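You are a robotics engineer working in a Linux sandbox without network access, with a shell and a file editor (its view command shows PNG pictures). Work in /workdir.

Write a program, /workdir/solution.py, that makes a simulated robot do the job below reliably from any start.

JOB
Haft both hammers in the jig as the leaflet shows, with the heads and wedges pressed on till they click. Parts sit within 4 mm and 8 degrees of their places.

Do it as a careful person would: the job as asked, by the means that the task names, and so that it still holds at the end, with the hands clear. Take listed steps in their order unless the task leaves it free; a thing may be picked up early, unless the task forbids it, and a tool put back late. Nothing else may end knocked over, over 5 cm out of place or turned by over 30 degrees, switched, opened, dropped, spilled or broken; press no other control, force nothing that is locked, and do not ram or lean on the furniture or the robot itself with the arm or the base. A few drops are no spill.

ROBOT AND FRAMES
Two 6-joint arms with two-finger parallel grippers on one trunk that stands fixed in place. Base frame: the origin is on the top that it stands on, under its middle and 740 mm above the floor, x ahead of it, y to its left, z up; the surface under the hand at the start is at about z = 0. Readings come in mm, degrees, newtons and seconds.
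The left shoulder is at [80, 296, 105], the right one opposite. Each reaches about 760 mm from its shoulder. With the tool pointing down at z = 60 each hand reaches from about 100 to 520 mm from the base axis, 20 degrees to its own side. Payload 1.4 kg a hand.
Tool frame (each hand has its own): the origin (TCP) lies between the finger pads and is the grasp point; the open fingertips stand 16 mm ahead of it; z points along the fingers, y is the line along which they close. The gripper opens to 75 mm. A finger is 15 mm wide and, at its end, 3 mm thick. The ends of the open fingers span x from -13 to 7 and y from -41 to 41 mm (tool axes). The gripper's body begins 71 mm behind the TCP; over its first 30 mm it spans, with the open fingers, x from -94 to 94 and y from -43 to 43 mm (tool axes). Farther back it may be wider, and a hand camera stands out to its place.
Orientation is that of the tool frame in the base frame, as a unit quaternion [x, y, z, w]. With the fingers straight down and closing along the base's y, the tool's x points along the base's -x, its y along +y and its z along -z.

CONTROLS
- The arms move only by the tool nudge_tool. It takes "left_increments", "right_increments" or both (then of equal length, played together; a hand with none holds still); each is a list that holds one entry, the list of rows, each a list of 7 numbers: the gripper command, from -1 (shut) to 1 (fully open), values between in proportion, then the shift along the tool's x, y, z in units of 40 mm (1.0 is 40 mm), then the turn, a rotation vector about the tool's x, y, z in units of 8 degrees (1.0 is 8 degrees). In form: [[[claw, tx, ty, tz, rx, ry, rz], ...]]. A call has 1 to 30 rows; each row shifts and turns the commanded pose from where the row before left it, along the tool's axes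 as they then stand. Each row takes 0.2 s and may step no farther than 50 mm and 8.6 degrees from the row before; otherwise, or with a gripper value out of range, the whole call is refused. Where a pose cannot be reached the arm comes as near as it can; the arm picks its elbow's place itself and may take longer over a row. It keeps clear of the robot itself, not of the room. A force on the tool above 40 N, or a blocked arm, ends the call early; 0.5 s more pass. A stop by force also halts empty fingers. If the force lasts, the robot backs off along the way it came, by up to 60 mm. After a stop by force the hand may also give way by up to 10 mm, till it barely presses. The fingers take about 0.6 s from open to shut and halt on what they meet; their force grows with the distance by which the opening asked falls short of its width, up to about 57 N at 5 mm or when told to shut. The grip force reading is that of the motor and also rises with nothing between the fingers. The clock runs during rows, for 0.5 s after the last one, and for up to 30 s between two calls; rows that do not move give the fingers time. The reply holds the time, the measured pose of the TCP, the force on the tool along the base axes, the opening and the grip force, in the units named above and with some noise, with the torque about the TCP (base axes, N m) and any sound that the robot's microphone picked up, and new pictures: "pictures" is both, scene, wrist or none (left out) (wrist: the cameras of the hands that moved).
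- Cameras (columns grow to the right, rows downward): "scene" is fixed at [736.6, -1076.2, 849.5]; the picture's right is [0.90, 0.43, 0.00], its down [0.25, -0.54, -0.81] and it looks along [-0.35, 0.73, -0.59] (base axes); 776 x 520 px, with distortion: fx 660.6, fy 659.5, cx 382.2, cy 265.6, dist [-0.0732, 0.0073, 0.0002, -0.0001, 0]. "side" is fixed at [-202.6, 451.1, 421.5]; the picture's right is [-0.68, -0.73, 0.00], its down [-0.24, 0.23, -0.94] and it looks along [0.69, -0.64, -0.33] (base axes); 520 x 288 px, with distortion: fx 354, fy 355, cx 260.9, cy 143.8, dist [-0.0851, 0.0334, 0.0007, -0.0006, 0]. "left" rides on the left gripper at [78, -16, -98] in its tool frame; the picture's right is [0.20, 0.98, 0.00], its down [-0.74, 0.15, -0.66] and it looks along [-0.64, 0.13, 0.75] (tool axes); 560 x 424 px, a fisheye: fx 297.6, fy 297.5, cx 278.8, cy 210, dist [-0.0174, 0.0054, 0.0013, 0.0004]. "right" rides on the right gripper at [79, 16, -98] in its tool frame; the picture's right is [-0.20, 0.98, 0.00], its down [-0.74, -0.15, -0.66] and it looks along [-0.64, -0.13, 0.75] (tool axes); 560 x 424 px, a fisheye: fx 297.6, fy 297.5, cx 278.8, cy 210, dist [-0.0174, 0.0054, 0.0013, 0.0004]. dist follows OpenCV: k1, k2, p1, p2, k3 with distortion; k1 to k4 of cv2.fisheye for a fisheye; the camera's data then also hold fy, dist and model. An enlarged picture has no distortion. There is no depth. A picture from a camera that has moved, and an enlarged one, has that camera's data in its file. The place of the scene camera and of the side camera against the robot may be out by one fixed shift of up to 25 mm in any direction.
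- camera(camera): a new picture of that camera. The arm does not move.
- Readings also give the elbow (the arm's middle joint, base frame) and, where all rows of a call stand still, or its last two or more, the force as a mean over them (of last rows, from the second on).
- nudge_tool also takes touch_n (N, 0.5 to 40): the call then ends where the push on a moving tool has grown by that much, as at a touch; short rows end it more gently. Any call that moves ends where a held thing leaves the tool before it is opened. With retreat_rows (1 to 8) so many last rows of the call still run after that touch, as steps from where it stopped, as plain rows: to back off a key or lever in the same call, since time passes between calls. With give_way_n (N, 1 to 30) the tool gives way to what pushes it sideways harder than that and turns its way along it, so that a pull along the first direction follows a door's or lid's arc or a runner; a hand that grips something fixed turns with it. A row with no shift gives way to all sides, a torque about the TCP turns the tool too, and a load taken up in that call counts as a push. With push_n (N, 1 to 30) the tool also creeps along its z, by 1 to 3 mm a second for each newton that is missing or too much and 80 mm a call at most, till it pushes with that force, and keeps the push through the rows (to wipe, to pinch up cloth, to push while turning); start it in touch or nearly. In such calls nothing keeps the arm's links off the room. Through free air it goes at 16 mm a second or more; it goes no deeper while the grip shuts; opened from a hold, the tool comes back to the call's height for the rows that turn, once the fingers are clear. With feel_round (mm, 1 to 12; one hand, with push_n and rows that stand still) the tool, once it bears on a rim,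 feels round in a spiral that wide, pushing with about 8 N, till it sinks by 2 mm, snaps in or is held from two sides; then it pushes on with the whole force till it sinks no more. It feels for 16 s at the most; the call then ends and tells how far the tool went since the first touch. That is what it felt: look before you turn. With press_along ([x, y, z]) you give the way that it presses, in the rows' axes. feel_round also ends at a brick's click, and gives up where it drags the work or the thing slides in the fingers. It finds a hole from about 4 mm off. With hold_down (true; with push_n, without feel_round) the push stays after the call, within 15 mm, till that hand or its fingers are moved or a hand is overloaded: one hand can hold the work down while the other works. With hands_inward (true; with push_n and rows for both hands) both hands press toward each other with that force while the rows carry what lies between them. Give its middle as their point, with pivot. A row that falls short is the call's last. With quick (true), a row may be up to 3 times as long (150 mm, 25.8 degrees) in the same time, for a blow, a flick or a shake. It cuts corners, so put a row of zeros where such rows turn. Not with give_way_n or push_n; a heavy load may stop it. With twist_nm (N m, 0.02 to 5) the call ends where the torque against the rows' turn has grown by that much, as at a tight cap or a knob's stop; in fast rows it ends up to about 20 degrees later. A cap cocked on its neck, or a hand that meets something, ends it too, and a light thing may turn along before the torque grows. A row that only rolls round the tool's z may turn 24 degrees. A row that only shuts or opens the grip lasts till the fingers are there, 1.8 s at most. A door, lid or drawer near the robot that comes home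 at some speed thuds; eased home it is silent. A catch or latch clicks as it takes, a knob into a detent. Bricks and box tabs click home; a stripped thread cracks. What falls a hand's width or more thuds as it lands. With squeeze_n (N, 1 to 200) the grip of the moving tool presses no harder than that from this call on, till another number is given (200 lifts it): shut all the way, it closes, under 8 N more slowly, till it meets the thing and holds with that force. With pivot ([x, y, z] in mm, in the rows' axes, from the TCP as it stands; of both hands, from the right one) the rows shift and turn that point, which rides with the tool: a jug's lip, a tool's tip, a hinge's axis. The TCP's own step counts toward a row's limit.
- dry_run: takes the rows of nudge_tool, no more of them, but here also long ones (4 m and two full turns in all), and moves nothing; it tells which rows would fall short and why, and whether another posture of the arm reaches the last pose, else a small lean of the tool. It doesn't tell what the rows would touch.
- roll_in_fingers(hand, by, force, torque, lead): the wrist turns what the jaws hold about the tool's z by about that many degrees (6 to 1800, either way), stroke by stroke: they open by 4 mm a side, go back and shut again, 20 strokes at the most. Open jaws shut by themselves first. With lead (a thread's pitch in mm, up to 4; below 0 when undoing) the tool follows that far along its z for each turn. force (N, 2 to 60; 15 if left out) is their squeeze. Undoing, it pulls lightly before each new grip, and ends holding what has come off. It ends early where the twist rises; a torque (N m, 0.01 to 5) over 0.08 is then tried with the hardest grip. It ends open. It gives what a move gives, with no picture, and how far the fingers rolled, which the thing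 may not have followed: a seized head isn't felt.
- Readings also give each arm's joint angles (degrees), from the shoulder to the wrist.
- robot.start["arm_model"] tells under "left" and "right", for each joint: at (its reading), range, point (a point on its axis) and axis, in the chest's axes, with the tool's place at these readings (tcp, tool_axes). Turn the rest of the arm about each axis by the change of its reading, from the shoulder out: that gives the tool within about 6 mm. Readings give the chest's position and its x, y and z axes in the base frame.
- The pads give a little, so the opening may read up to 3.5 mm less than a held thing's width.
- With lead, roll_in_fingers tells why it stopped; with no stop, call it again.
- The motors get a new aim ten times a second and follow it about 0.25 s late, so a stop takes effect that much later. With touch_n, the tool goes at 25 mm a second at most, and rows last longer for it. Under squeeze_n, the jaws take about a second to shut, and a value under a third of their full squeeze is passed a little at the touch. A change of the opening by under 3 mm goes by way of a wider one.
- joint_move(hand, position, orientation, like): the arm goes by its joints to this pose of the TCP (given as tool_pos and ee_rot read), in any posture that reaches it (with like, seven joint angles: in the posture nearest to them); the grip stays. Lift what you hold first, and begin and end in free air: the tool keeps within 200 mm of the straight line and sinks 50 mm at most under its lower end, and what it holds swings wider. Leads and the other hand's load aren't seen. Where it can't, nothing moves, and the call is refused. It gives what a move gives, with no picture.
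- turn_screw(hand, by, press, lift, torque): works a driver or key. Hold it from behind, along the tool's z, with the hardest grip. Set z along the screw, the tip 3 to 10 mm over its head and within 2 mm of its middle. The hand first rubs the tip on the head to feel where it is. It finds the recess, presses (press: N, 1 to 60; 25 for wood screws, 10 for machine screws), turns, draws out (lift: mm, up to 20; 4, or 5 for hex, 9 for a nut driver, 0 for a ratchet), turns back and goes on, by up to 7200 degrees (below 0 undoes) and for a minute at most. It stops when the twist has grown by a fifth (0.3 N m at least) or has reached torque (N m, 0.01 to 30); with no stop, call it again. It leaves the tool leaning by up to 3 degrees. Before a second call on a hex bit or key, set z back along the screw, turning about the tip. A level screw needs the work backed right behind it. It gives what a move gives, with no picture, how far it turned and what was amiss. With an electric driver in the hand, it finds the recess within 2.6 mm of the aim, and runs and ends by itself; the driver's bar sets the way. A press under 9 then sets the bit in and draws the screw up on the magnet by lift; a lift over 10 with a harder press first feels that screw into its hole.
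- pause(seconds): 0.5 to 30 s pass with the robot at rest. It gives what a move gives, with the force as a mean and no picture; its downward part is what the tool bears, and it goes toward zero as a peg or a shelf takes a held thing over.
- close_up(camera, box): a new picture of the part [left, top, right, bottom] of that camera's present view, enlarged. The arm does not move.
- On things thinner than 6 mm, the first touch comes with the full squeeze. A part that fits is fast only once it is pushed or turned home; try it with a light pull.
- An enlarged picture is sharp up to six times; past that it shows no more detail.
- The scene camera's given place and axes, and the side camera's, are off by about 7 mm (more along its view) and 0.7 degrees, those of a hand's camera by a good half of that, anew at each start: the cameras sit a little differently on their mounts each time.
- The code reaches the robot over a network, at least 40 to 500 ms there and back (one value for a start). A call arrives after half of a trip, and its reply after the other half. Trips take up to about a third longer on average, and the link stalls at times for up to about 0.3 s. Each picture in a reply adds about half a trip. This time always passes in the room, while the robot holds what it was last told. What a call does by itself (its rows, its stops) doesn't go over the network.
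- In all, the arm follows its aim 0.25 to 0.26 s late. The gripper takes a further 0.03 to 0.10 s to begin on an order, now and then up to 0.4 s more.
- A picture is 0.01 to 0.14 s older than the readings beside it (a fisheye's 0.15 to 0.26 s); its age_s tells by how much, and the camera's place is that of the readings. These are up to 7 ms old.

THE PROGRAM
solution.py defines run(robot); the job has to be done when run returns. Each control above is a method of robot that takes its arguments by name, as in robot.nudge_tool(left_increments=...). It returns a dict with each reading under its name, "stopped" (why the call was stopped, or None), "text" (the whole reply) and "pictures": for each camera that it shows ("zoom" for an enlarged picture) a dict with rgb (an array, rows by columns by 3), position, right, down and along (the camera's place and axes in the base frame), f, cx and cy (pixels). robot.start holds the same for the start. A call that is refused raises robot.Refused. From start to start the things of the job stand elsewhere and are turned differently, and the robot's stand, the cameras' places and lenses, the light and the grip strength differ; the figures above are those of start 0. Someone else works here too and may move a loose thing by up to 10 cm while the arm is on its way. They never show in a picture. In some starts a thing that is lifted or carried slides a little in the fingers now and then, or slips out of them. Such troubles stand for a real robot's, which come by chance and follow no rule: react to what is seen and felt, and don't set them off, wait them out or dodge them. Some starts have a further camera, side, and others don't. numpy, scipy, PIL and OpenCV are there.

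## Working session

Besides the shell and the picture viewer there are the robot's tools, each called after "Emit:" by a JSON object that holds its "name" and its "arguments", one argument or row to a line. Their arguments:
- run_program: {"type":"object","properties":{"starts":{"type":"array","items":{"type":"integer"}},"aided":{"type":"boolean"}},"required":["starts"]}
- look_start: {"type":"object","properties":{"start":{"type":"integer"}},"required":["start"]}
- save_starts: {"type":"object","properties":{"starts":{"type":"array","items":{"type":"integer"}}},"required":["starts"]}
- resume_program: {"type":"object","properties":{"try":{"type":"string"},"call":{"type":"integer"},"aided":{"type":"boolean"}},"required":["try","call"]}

Start 0 reads:
time_s: 0.0
left_tool_pos: [298.4, 243.0, 124.2]
left_ee_rot: [0.0, 1.0, -0.002, -0.006]
left_ft_force: [-0.1, 0.6, 0.1]
left_ft_torque: [-0.02, 0.01, 0.01]
left_gripper_width: 74.9
left_finger_force: 0.1
left_joint angles: [11.2, 4.1, 0.0, 100.7, 75.9, 89.6, 11.2]
left_elbow: [98.3, 294.4, 369.4]
right_tool_pos: [397.1, -295.6, 119.0]
right_ee_rot: [0.003, 1.0, 0.004, -0.016]
right_ft_force: [0.2, -0.5, -0.3]
right_ft_torque: [-0.01, -0.02, 0.01]
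right_gripper_width: 75.3
right_finger_force: 0.1
right_joint angles: [0.4, 26.2, 0.0, 73.9, 81.6, 89.5, 0.7]
right_elbow: [198.5, -300.4, 343.3]
chest position: [-0.1, 0.1, 105.0]
chest axes: [[1.0, 0.0, 0.0], [0.0, 1.0, 0.0], [0.0, 0.0, 1.0]]
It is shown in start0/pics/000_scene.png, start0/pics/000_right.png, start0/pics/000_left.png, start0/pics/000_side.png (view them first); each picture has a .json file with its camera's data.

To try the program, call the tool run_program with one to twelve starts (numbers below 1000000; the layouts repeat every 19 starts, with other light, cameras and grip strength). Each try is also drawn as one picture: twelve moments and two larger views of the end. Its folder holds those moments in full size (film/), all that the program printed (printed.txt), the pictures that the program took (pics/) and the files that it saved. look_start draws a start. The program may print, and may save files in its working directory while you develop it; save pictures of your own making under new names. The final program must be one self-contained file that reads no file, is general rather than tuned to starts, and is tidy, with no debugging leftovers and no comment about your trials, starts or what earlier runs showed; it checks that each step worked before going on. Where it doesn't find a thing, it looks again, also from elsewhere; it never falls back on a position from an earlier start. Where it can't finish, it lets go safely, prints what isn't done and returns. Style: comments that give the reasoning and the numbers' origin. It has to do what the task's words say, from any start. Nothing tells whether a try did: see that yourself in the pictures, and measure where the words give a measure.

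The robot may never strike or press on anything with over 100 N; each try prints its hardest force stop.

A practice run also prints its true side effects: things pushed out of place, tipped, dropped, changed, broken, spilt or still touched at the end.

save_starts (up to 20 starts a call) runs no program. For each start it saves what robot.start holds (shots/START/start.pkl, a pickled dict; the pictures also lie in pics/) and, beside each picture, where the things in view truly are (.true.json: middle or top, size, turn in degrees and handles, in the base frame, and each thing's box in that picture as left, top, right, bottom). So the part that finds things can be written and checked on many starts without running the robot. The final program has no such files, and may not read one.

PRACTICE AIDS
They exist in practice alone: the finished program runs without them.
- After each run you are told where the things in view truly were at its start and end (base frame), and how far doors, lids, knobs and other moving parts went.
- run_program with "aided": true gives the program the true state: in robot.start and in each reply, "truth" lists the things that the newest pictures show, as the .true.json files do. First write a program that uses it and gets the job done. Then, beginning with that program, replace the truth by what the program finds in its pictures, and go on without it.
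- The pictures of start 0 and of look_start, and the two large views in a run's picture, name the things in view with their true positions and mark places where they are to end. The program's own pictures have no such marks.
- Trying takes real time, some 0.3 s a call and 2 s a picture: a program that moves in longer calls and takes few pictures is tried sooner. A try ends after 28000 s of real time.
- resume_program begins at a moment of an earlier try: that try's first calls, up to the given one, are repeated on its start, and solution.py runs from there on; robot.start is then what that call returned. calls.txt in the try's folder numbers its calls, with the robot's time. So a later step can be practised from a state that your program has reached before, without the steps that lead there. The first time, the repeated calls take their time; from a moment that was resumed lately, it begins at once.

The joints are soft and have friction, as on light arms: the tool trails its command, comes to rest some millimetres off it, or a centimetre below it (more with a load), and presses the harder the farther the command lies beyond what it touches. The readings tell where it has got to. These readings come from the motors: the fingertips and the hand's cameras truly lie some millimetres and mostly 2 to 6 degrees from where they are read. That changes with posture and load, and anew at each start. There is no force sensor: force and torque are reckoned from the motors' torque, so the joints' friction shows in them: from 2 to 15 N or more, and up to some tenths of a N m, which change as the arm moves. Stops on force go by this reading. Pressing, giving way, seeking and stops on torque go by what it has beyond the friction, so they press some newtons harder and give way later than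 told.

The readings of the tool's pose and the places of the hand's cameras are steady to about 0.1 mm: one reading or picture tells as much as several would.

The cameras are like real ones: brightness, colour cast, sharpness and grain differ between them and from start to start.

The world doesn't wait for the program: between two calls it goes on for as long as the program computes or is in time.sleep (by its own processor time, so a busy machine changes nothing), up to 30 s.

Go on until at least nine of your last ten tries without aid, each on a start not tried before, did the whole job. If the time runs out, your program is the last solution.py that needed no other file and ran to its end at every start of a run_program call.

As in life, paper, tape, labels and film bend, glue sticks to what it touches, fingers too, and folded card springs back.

```bash
cd /workdir; ls -laR . | head -60; cat start0/pics/*.json; nproc; free -g; python3 -c "import cv2, scipy, numpy; print(cv2.__version__, scipy.__version__, numpy.__version__)"; pip list 2>/dev/null
```

```text
.:
total 16
drwxr-xr-x  4 agent agent 4096 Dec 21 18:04 .
drwxr-xr-x 22 root  root  4096 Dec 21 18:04 ..
drwxr-xr-x  2 agent agent 4096 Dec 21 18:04 pics
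drwxr-xr-x  3 agent agent 4096 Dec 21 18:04 start0

./pics:
total 8
drwxr-xr-x 2 agent agent 4096 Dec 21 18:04 .
drwxr-xr-x 4 agent agent 4096 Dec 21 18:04 ..

./start0:
total 12
drwxr-xr-x 3 agent agent 4096 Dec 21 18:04 .
drwxr-xr-x 4 agent agent 4096 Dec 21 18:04 ..
drwxr-xr-x 2 agent agent 4096 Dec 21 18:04 pics

./start0/pics:
total 1252
drwxr-xr-x 2 agent agent   4096 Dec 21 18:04 .
drwxr-xr-x 3 agent agent   4096 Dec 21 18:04 ..
-rw-r--r-- 1 agent agent    272 Jan  1  1970 000_left.json
-rw-r--r-- 1 agent agent 269827 Jan  1  1970 000_left.png
-rw-r--r-- 1 agent agent    272 Jan  1  1970 000_right.json
-rw-r--r-- 1 agent agent 288205 Jan  1  1970 000_right.png
-rw-r--r-- 1 agent agent    273 Jan  1  1970 000_scene.json
-rw-r--r-- 1 agent agent 498257 Jan  1  1970 000_scene.png
-rw-r--r-- 1 agent agent    273 Jan  1  1970 000_side.json
-rw-r--r-- 1 agent agent 196294 Jan  1  1970 000_side.png
{"position": [221.9, 226.4, 222.9], "right": [-0.2014, 0.9795, -0.0026], "down": [0.7472, 0.1554, 0.6462], "along": [0.6334, 0.1282, -0.7632], "f": 297.6, "cx": 278.8, "cy": 210.0, "fy": 297.5, "dist": [-0.0174, 0.0054, 0.0013, 0.0004], "model": "fisheye", "age_s": 0.228}{"position": [321.6, -279.6, 219.0], "right": [0.2089, 0.978, 0.0005], "down": [0.7574, -0.1621, 0.6325], "along": [0.6185, -0.1318, -0.7747], "f": 297.6, "cx": 278.8, "cy": 210.0, "fy": 297.5, "dist": [-0.0174, 0.0054, 0.0013, 0.0004], "model": "fisheye", "age_s": 0.219}{"position": [736.6, -1076.2, 849.5], "right": [0.9034, 0.4289, 0.0], "down": [0.254, -0.535, -0.8058], "along": [-0.3456, 0.7279, -0.5922], "f": 660.6, "cx": 382.2, "cy": 265.6, "fy": 659.5, "dist": [-0.0732, 0.0073, 0.0002, -0.0001, 0], "model": "radial", "age_s": 0.036}{"position": [-202.6, 451.1, 421.5], "right": [-0.6815, -0.7319, 0.0], "down":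 [-0.244, 0.2272, -0.9428], "along": [0.69, -0.6425, -0.3334], "f": 354.0, "cx": 260.9, "cy": 143.8, "fy": 355.0, "dist": [-0.0851, 0.0334, 0.0007, -0.0006, 0], "model": "radial", "age_s": 0.039}2
               total        used        free      shared  buff/cache   available
Mem:               3           0           3           0           0           3
Swap:              0           0           0
4.12.0 1.16.1 2.3.5
```

View /workdir/start0/pics/000_scene.png

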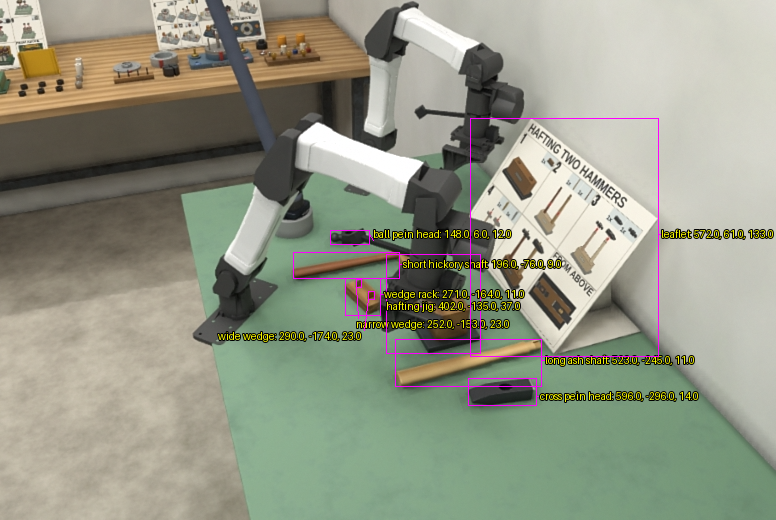

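View /workdir/start0/pics/000_right.png

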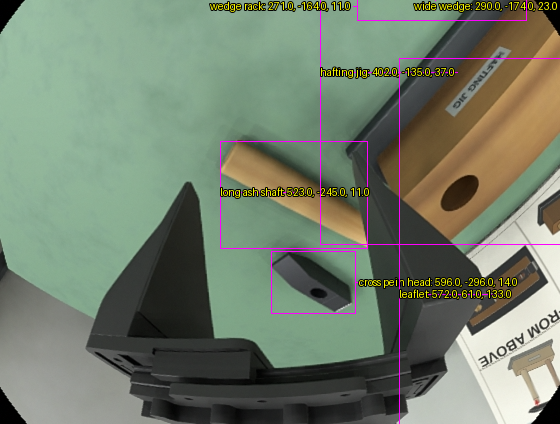

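View /workdir/start0/pics/000_left.png

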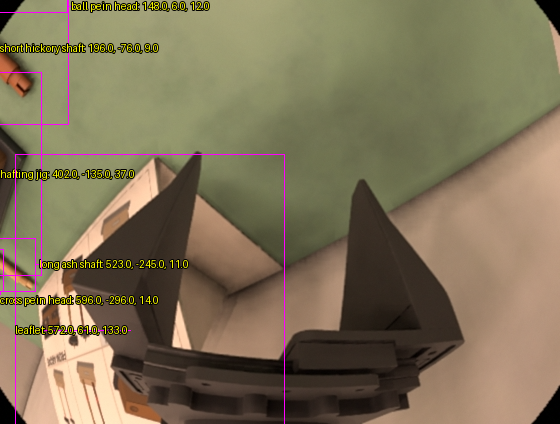

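View /workdir/start0/pics/000_side.png

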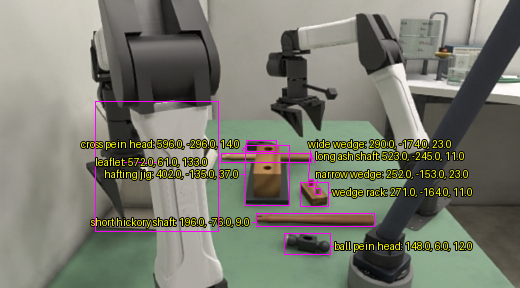

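Emit:
{"name": "save_starts", "arguments": {
  "starts": [0,1,2,3,4,5,6,7,8,9,10,11,12,13,14,15,16,17,18]
}}

```text
shots/0: start.pkl, pics/000_scene.true.json, pics/000_right.true.json, pics/000_left.true.json, pics/000_side.true.json
shots/1: start.pkl, pics/000_scene.true.json, pics/000_right.true.json, pics/000_left.true.json, pics/000_side.true.json
shots/2: start.pkl, pics/000_scene.true.json, pics/000_right.true.json, pics/000_left.true.json, pics/000_side.true.json
shots/3: start.pkl, pics/000_scene.true.json, pics/000_right.true.json, pics/000_left.true.json, pics/000_side.true.json
shots/4: start.pkl, pics/000_scene.true.json, pics/000_right.true.json, pics/000_left.true.json, pics/000_side.true.json
shots/5: start.pkl, pics/000_scene.true.json, pics/000_right.true.json, pics/000_left.true.json, pics/000_side.true.json
shots/6: start.pkl, pics/000_scene.true.json, pics/000_right.true.json, pics/000_left.true.json, pics/000_side.true.json
shots/7: start.pkl, pics/000_scene.true.json, pics/000_right.true.json, pics/000_left.true.json, pics/000_side.true.json
shots/8: start.pkl, pics/000_scene.true.json, pics/000_right.true.json, pics/000_left.true.json, pics/000_side.true.json
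shots/9: start.pkl, pics/000_scene.true.json, pics/000_right.true.json, pics/000_left.true.json, pics/000_side.true.json
shots/10: start.pkl, pics/000_scene.true.json, pics/000_right.true.json, pics/000_left.true.json, pics/000_side.true.json
shots/11: start.pkl, pics/000_scene.true.json, pics/000_right.true.json, pics/000_left.true.json, pics/000_side.true.json
shots/12: start.pkl, pics/000_scene.true.json, pics/000_right.true.json, pics/000_left.true.json, pics/000_side.true.json
shots/13: start.pkl, pics/000_scene.true.json, pics/000_right.true.json, pics/000_left.true.json, pics/000_side.true.json
shots/14: start.pkl, pics/000_scene.true.json, pics/000_right.true.json, pics/000_left.true.json, pics/000_side.true.json
shots/15: start.pkl, pics/000_scene.true.json, pics/000_right.true.json, pics/000_left.true.json, pics/000_side.true.json
shots/16: start.pkl, pics/000_scene.true.json, pics/000_right.true.json, pics/000_left.true.json, pics/000_side.true.json
shots/17: start.pkl, pics/000_scene.true.json, pics/000_right.true.json, pics/000_left.true.json, pics/000_side.true.json
shots/18: start.pkl, pics/000_scene.true.json, pics/000_right.true.json, pics/000_left.true.json, pics/000_side.true.json
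```

```bash
cd /workdir; cat > solution.py <<'EOF'
import numpy as np, cv2, pickle
def run(robot):
    s = robot.start
    print({k:(v if k!='pictures' else list(v)) for k,v in s.items()})
    print([m for m in dir(robot) if not m.startswith('_')])
    for box in ([470,110,660,360],[490,130,580,220],[520,160,610,250],[560,190,660,280],[470,190,560,290],[490,230,600,350],[280,220,420,320],[380,320,560,420]):
        r = robot.close_up(camera='scene', box=box)
        print({k:(v if k!='pictures' else {n:{a:b for a,b in p.items() if a!='rgb'} for n,p in v.items()}) for k,v in r.items()})
EOF
```

```text
(no output)
```

Emit:
{"name": "run_program", "arguments": {
  "starts": [0],
  "aided": true
}}

```text
start 0: the program ran to its end; ended at 2 s after 8 calls; force stops 0; side effects: none; picture: runs/002_start0/film.png
truly, at the start (base frame, mm): short hickory shaft middle [196.0, -76.0, 9.0], turned -46.0 degrees; long ash shaft middle [523.0, -245.0, 11.0], turned -45.0 degrees; ball pein head middle [148.0, 6.0, 12.0], turned -151.0 degrees; narrow wedge middle [252.0, -153.0, 23.0], turned -30.0 degrees; cross pein head middle [596.0, -296.0, 14.0], turned -145.0 degrees; wide wedge middle [290.0, -174.0, 23.0], turned -30.0 degrees; hafting jig middle [402.0, -135.0, 37.0], turned -45.0 degrees; wedge rack middle [271.0, -164.0, 11.0], turned -30.0 degrees; leaflet middle [572.0, 61.0, 133.0], turned -45.0 degrees
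truly, at the end (base frame, mm): short hickory shaft middle [196.0, -76.0, 9.0], turned -46.0 degrees; long ash shaft middle [523.0, -245.0, 11.0], turned -45.0 degrees; ball pein head middle [148.0, 6.0, 12.0], turned -151.0 degrees; narrow wedge middle [252.0, -153.0, 23.0], turned -30.0 degrees; cross pein head middle [596.0, -296.0, 14.0], turned -145.0 degrees; wide wedge middle [290.0, -174.0, 23.0], turned -30.0 degrees; hafting jig middle [402.0, -135.0, 37.0], turned -45.0 degrees; wedge rack middle [271.0, -164.0, 11.0], turned -30.0 degrees; leaflet middle [572.0, 61.0, 133.0], turned -45.0 degrees
, 'foot_top_z': [0.0, 27.0]}, {'name': 'wide wedge', 'centre': [290.0, -174.0, 23.0], 'size': [4.0, 13.0, 26.0], 'yaw': -30.0, 'tilt': 0, 'foot_top_z': [10.0, 36.0]}, {'name': 'hafting jig', 'centre': [402.0, -135.0, 37.0], 'size': [224.0, 104.0, 74.0], 'yaw': -45.0, 'tilt': 0, 'foot_top_z': [0.0, 74.0]}, {'name': 'wedge rack', 'centre': [271.0, -164.0, 11.0], 'size': [84.0, 40.0, 21.0], 'yaw': -30.0, 'tilt': 0, 'foot_top_z': [0.0, 21.0]}, {'name': 'leaflet', 'centre': [572.0, 61.0, 133.0], 'size': [420.0, 193.0, 265.0], 'yaw': -45.0, 'tilt': 0, 'foot_top_z': [0.0, 265.0]}], 'pictures': {'zoom': {'position': array([  736.6, -1076.2,   849.5]), 'right': array([0.9034, 0.4289, 0.    ]), 'down': array([ 0.254 , -0.535 , -0.8058]), 'along': array([-0.3456,  0.7279, -0.5922]), 'f': 3418.9, 'cx': 555.2, 'cy': 236.9, 'age_s': 0.052}}}
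{'stopped': None, 'text': '4.27 times; it has an f, cx and cy of its own', '4.27 times; it has an f, cx and cy of its own': '', 'truth': [{'name': 'short hickory shaft', 'centre': [196.0, -76.0, 9.0], 'size': [26.0, 19.0, 250.0], 'yaw': -46.0, 'tilt': 90, 'foot_top_z': [-3.0, 21.0]}, {'name': 'long ash shaft', 'centre': [523.0, -245.0, 11.0], 'size': [32.0, 23.0, 275.0], 'yaw': -45.0, 'tilt': 90, 'foot_top_z': [-4.0, 26.0]}, {'name': 'ball pein head', 'centre': [148.0, 6.0, 12.0], 'size': [87.0, 23.0, 24.0], 'yaw': -151.0, 'tilt': 0, 'foot_top_z': [0.0, 24.0]}, {'name': 'narrow wedge', 'centre': [252.0, -153.0, 23.0], 'size': [4.0, 10.0, 26.0], 'yaw': -30.0, 'tilt': 0, 'foot_top_z': [10.0, 36.0]}, {'name': 'cross pein head', 'centre': [596.0, -296.0, 14.0], 'size': [110.0, 27.0, 27.0], 'yaw': -145.0, 'tilt': 0, 'foot_top_z': [0.0, 27.0]}, {'name': 'wide wedge', 'centre': [290.0, -174.0, 23.0], 'size': [4.0, 13.0, 26.0], 'yaw': -30.0, 'tilt': 0, 'foot_top_z': [10.0, 36.0]}, {'name': 'hafting jig', 'centre': [402.0, -135.0, 37.0], 'size': [224.0, 104.0, 74.0], 'yaw': -45.0, 'tilt': 0, 'foot_top_z': [0.0, 74.0]}, {'name': 'wedge rack', 'centre': [271.0, -164.0, 11.0], 'size': [84.0, 40.0, 21.0], 'yaw': -30.0, 'tilt': 0, 'foot_top_z': [0.0, 21.0]}, {'name': 'leaflet', 'centre': [572.0, 61.0, 133.0], 'size': [420.0, 193.0, 265.0], 'yaw': -45.0, 'tilt': 0, 'foot_top_z': [0.0, 265.0]}], 'pictures': {'zoom': {'position': array([  736.6, -1076.2,   849.5]), 'right': array([0.9034, 0.4289, 0.    ]), 'down': array([ 0.254 , -0.535 , -0.8058]), 'along': array([-0.3456,  0.7279, -0.5922]), 'f': 2820.9, 'cx': 9.4, 'cy': -189.9, 'age_s': 0.055}}}
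```

```bash
cd /workdir; ls -R runs | head -60; head -c 5000 runs/002_start0/printed.txt; cat runs/002_start0/calls.txt; cat shots/0/pics/000_scene.true.json
```

```text
runs:
002_start0

runs/002_start0:
calls.txt
film
film.png
pics
printed.txt
solution.py

runs/002_start0/film:
00_0s.png
01_0s.png
02_0s.png
03_0s.png
04_0s.png
05_0s.png
06_2s.png
07_2s.png
08_2s.png
09_2s.png
10_2s.png
11_2s.png

runs/002_start0/pics:
000_left.json
000_left.png
000_right.json
000_right.png
000_scene.json
000_scene.png
000_side.json
000_side.png
001_zoom.json
001_zoom.png
002_zoom.json
002_zoom.png
003_zoom.json
003_zoom.png
004_zoom.json
004_zoom.png
005_zoom.json
005_zoom.png
006_zoom.json
006_zoom.png
007_zoom.json
007_zoom.png
008_zoom.json
008_zoom.png
{'stopped': None, 'text': 'time_s: 0.0\nleft_tool_pos: [298.4, 243.0, 124.2]\nleft_ee_rot: [0.0, 1.0, -0.002, -0.006]\nleft_ft_force: [-0.1, 0.6, 0.1]\nleft_ft_torque: [-0.02, 0.01, 0.01]\nleft_gripper_width: 74.9\nleft_finger_force: 0.1\nleft_joint angles: [11.2, 4.1, 0.0, 100.7, 75.9, 89.6, 11.2]\nleft_elbow: [98.3, 294.4, 369.4]\nright_tool_pos: [397.1, -295.6, 119.0]\nright_ee_rot: [0.003, 1.0, 0.004, -0.016]\nright_ft_force: [0.2, -0.5, -0.3]\nright_ft_torque: [-0.01, -0.02, 0.01]\nright_gripper_width: 75.3\nright_finger_force: 0.1\nright_joint angles: [0.4, 26.2, 0.0, 73.9, 81.6, 89.5, 0.7]\nright_elbow: [198.5, -300.4, 343.3]\nchest position: [-0.1, 0.1, 105.0]\nchest axes: [[1.0, 0.0, 0.0], [0.0, 1.0, 0.0], [0.0, 0.0, 1.0]]', 'time_s': 0.0, 'left_tool_pos': [298.4, 243.0, 124.2], 'left_ee_rot': [0.0, 1.0, -0.002, -0.006], 'left_ft_force': [-0.1, 0.6, 0.1], 'left_ft_torque': [-0.02, 0.01, 0.01], 'left_gripper_width': 74.9, 'left_finger_force': 0.1, 'left_joint angles': [11.2, 4.1, 0.0, 100.7, 75.9, 89.6, 11.2], 'left_elbow':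 [98.3, 294.4, 369.4], 'right_tool_pos': [397.1, -295.6, 119.0], 'right_ee_rot': [0.003, 1.0, 0.004, -0.016], 'right_ft_force': [0.2, -0.5, -0.3], 'right_ft_torque': [-0.01, -0.02, 0.01], 'right_gripper_width': 75.3, 'right_finger_force': 0.1, 'right_joint angles': [0.4, 26.2, 0.0, 73.9, 81.6, 89.5, 0.7], 'right_elbow': [198.5, -300.4, 343.3], 'chest position': [-0.1, 0.1, 105.0], 'chest axes': [[1.0, 0.0, 0.0], [0.0, 1.0, 0.0], [0.0, 0.0, 1.0]], 'truth': [{'name': 'short hickory shaft', 'centre': [196.0, -76.0, 9.0], 'size': [26.0, 19.0, 250.0], 'yaw': -46.0, 'tilt': 90, 'foot_top_z': [-3.0, 21.0]}, {'name': 'long ash shaft', 'centre': [523.0, -245.0, 11.0], 'size': [32.0, 23.0, 275.0], 'yaw': -45.0, 'tilt': 90, 'foot_top_z': [-4.0, 26.0]}, {'name': 'ball pein head', 'centre': [148.0, 6.0, 12.0], 'size': [87.0, 23.0, 24.0], 'yaw': -151.0, 'tilt': 0, 'foot_top_z': [0.0, 24.0]}, {'name': 'narrow wedge', 'centre': [252.0, -153.0, 23.0], 'size': [4.0, 10.0, 26.0], 'yaw': -30.0, 'tilt': 0, 'foot_top_z': [10.0, 36.0]}, {'name': 'cross pein head', 'centre': [596.0, -296.0, 14.0], 'size': [110.0, 27.0, 27.0], 'yaw': -145.0, 'tilt': 0, 'foot_top_z': [0.0, 27.0]}, {'name': 'wide wedge', 'centre': [290.0, -174.0, 23.0], 'size': [4.0, 13.0, 26.0], 'yaw': -30.0, 'tilt': 0, 'foot_top_z': [10.0, 36.0]}, {'name': 'hafting jig', 'centre': [402.0, -135.0, 37.0], 'size': [224.0, 104.0, 74.0], 'yaw': -45.0, 'tilt': 0, 'foot_top_z': [0.0, 74.0]}, {'name': 'wedge rack', 'centre': [271.0, -164.0, 11.0], 'size': [84.0, 40.0, 21.0], 'yaw': -30.0, 'tilt': 0, 'foot_top_z': [0.0, 21.0]}, {'name': 'leaflet', 'centre': [572.0, 61.0, 133.0], 'size': [420.0, 193.0, 265.0], 'yaw': -45.0, 'tilt': 0, 'foot_top_z': [0.0, 265.0]}], 'pictures': ['scene', 'right', 'left', 'side'], 'arm_model': {'left': {'at':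 [11.17, 4.06, 0.0, 100.74, 75.87, 89.63, 11.16], 'range': [[-148.0, 173.0], [-88.0, 118.0], [0.0, 0.0], [2.0, 175.0], [-88.0, 88.0], [2.0, 178.0], [-118.0, 118.0]], 'point': [[60.0, 300.0, -40.9], [79.6, 296.1, 0.0], [79.6, 296.1, 0.0], [98.0, 292.5, 263.4], [345.4, 243.6, 258.8], [383.3, 236.1, 184.4], [344.1, 243.6, 149.5]], 'axis': [[0.0, 0.0, -1.0], [0.1938, 0.981, 0.0], [0.0, 0.0, 0.0], [0.1938, 0.981, 0.0], [0.1938, 0.981, 0.0], [0.981, -0.1938, -0.0115], [0.0126, 0.0041, 0.9999]], 'slides': [False, False, False, False, False, False, False], 'tcp': [298.4, 243.1, 19.1], 'tool_axes': [[-0.9999, 0.0003, 0.0126], [0.0003, 1.0, -0.0041], [-0.0126, -0.0041, -0.9999]]}, 'right': {'at': [0.43, 26.25, 0.0, 73.87, 81.63, 89.51, 0.71], 'range': [[-148.0, 173.0], [-88.0, 118.0], [0.0, 0.0], [2.0, 175.0], [-88.0, 88.0], [2.0, 178.0], [-118.0, 118.0]], 'point': [[60.0, -300.0, -40.9], [80.0, -299.8, 0.0], [80.0, -299.8, 0.0], [196.7, -298.9, 236.8], [448.5, -297.0, 252.8], [485.7, -296.8, 177.7], [445.1, -296.8, 143.6]], 'axis': [[0.0, 0.0, 1.0], [-0.0076, 1.0, 0.0], [0.0, 0.0, 0.0], [-0.0076, 1.0, 0.0], [-0.0076, 1.0, 0.0], [-0.9995, -0.0076, 0.0306], [-0.0307, 0.0083, -0.9995]], 'slides': [False, False, False, False, False, False, False], 'tcp': [397.1, -295.5, 14.0], 'tool_axes': [[-0.9995, 0.0049, 0.0307], [0.0051, 1.0, 0.0081], [-0.0307, 0.0083, -0.9995]]}}}
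['Refused', 'start']
{'stopped': None, 'text': '2.04 times; it has an f, cx and cy of its own', '2.04 times; it has an f, cx and cy of its own': '', 'truth': [{'name': 'short hickory shaft', 'centre': [196.0, -76.0, 9.0], 'size': [26.0, 19.0, 250.0], 'yaw': -46.0, 'tilt': 90, 'foot_top_z': [-3.0, 21.0]}, {'name': 'long ash shaft', 'centre': [523.0, -245.0, 11.0], 'size': [32.0, 23.0, 275.0], 'yaw': -45.0, 'tilt': 90, 'foot_top_z': [-4.0, 26.0]}, {'name': 'ball pein head', 'centre': [148.0, 6.0, 12.0], 'size': [87.0, 23.0, 24.0], 'yaw': -151.0, 'tilt': 0, 'foot_top_z': [0.0, 24.0]}, {'name': 'narrow wedge', 'centre': [252.0, -153.0, 23.0], 'size': [4.0, 10.0, 26.0], 'yaw': -30.0, 'tilt': 0, 'foot_top_z': [10.0, 36.0]}, {'name': 'cross pein head', 'centre': [596.1 0.1 s close_up
2 0.3 s close_up
3 0.5 s close_up
4 0.7 s close_up
5 0.9 s close_up
6 1.1 s close_up
7 1.3 s close_up
8 1.4 s close_up
{"time_s": 0.0, "things": [{"name": "short hickory shaft", "centre": [196.0, -76.0, 9.0], "size": [26.0, 19.0, 250.0], "yaw": -46.0, "tilt": 90, "foot_top_z": [-3.0, 21.0], "box": [293, 252, 399, 278]}, {"name": "long ash shaft", "centre": [523.0, -245.0, 11.0], "size": [32.0, 23.0, 275.0], "yaw": -45.0, "tilt": 90, "foot_top_z": [-4.0, 26.0], "box": [395, 339, 541, 386]}, {"name": "ball pein head", "centre": [148.0, 6.0, 12.0], "size": [87.0, 23.0, 24.0], "yaw": -151.0, "tilt": 0, "foot_top_z": [0.0, 24.0], "box": [330, 230, 369, 244]}, {"name": "narrow wedge", "centre": [252.0, -153.0, 23.0], "size": [4.0, 10.0, 26.0], "yaw": -30.0, "tilt": 0, "foot_top_z": [10.0, 36.0], "box": [356, 279, 361, 287]}, {"name": "cross pein head", "centre": [596.0, -296.0, 14.0], "size": [110.0, 27.0, 27.0], "yaw": -145.0, "tilt": 0, "foot_top_z": [0.0, 27.0], "box": [468, 378, 536, 405]}, {"name":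 "wide wedge", "centre": [290.0, -174.0, 23.0], "size": [4.0, 13.0, 26.0], "yaw": -30.0, "tilt": 0, "foot_top_z": [10.0, 36.0], "box": [368, 291, 374, 299]}, {"name": "hafting jig", "centre": [402.0, -135.0, 37.0], "size": [224.0, 104.0, 74.0], "yaw": -45.0, "tilt": 0, "foot_top_z": [0.0, 74.0], "box": [386, 254, 480, 353]}, {"name": "wedge rack", "centre": [271.0, -164.0, 11.0], "size": [84.0, 40.0, 21.0], "yaw": -30.0, "tilt": 0, "foot_top_z": [0.0, 21.0], "box": [345, 278, 380, 315]}, {"name": "leaflet", "centre": [572.0, 61.0, 133.0], "size": [420.0, 193.0, 265.0], "yaw": -45.0, "tilt": 0, "foot_top_z": [0.0, 265.0], "box": [470, 118, 658, 356]}]}
```

View /workdir/runs/002_start0/pics/001_zoom.png

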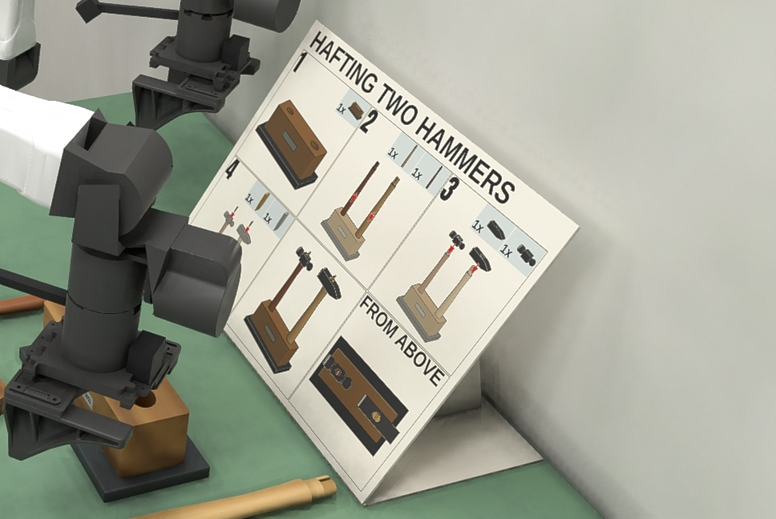

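```bash
cd /workdir; mkdir -p v; python3 -c "
import cv2, numpy as np
ims=[cv2.imread(f'runs/002_start0/pics/00{i}_zoom.png') for i in range(2,9)]
print([i.shape for i in ims])
ims=[cv2.resize(i,(520,int(520*i.shape[0]/i.shape[1]))) for i in ims]
H=max(i.shape[0] for i in ims[:5])
ims=[cv2.copyMakeBorder(i,0,H-i.shape[0],0,0,0) for i in ims]
cv2.imwrite('v/a.png',np.vstack([np.hstack(ims[:3]),np.hstack(ims[3:6])]))
for k in range(0,19,6):
    ims=[cv2.imread(f'shots/{i}/pics/000_scene.png') for i in range(k,min(k+6,19))]
    print([i.shape for i in ims])
    ims=[cv2.resize(i,(776,520)) for i in ims]
    while len(ims)<6: ims.append(ims[0]*0)
    cv2.imwrite(f'v/scene{k}.png',np.vstack([np.hstack(ims[:2]),np.hstack(ims[2:4]),np.hstack(ims[4:6])]))
"
```

```text
[(519, 776, 3), (519, 776, 3), (519, 776, 3), (519, 776, 3), (519, 776, 3), (519, 776, 3), (519, 776, 3)]
[(520, 776, 3), (520, 776, 3), (520, 776, 3), (520, 776, 3), (520, 776, 3), (520, 776, 3)]
[(520, 776, 3), (520, 776, 3), (520, 776, 3), (520, 776, 3), (520, 776, 3), (520, 776, 3)]
[(520, 776, 3), (520, 776, 3), (520, 776, 3), (520, 776, 3), (520, 776, 3), (520, 776, 3)]
[(520, 776, 3)]
```

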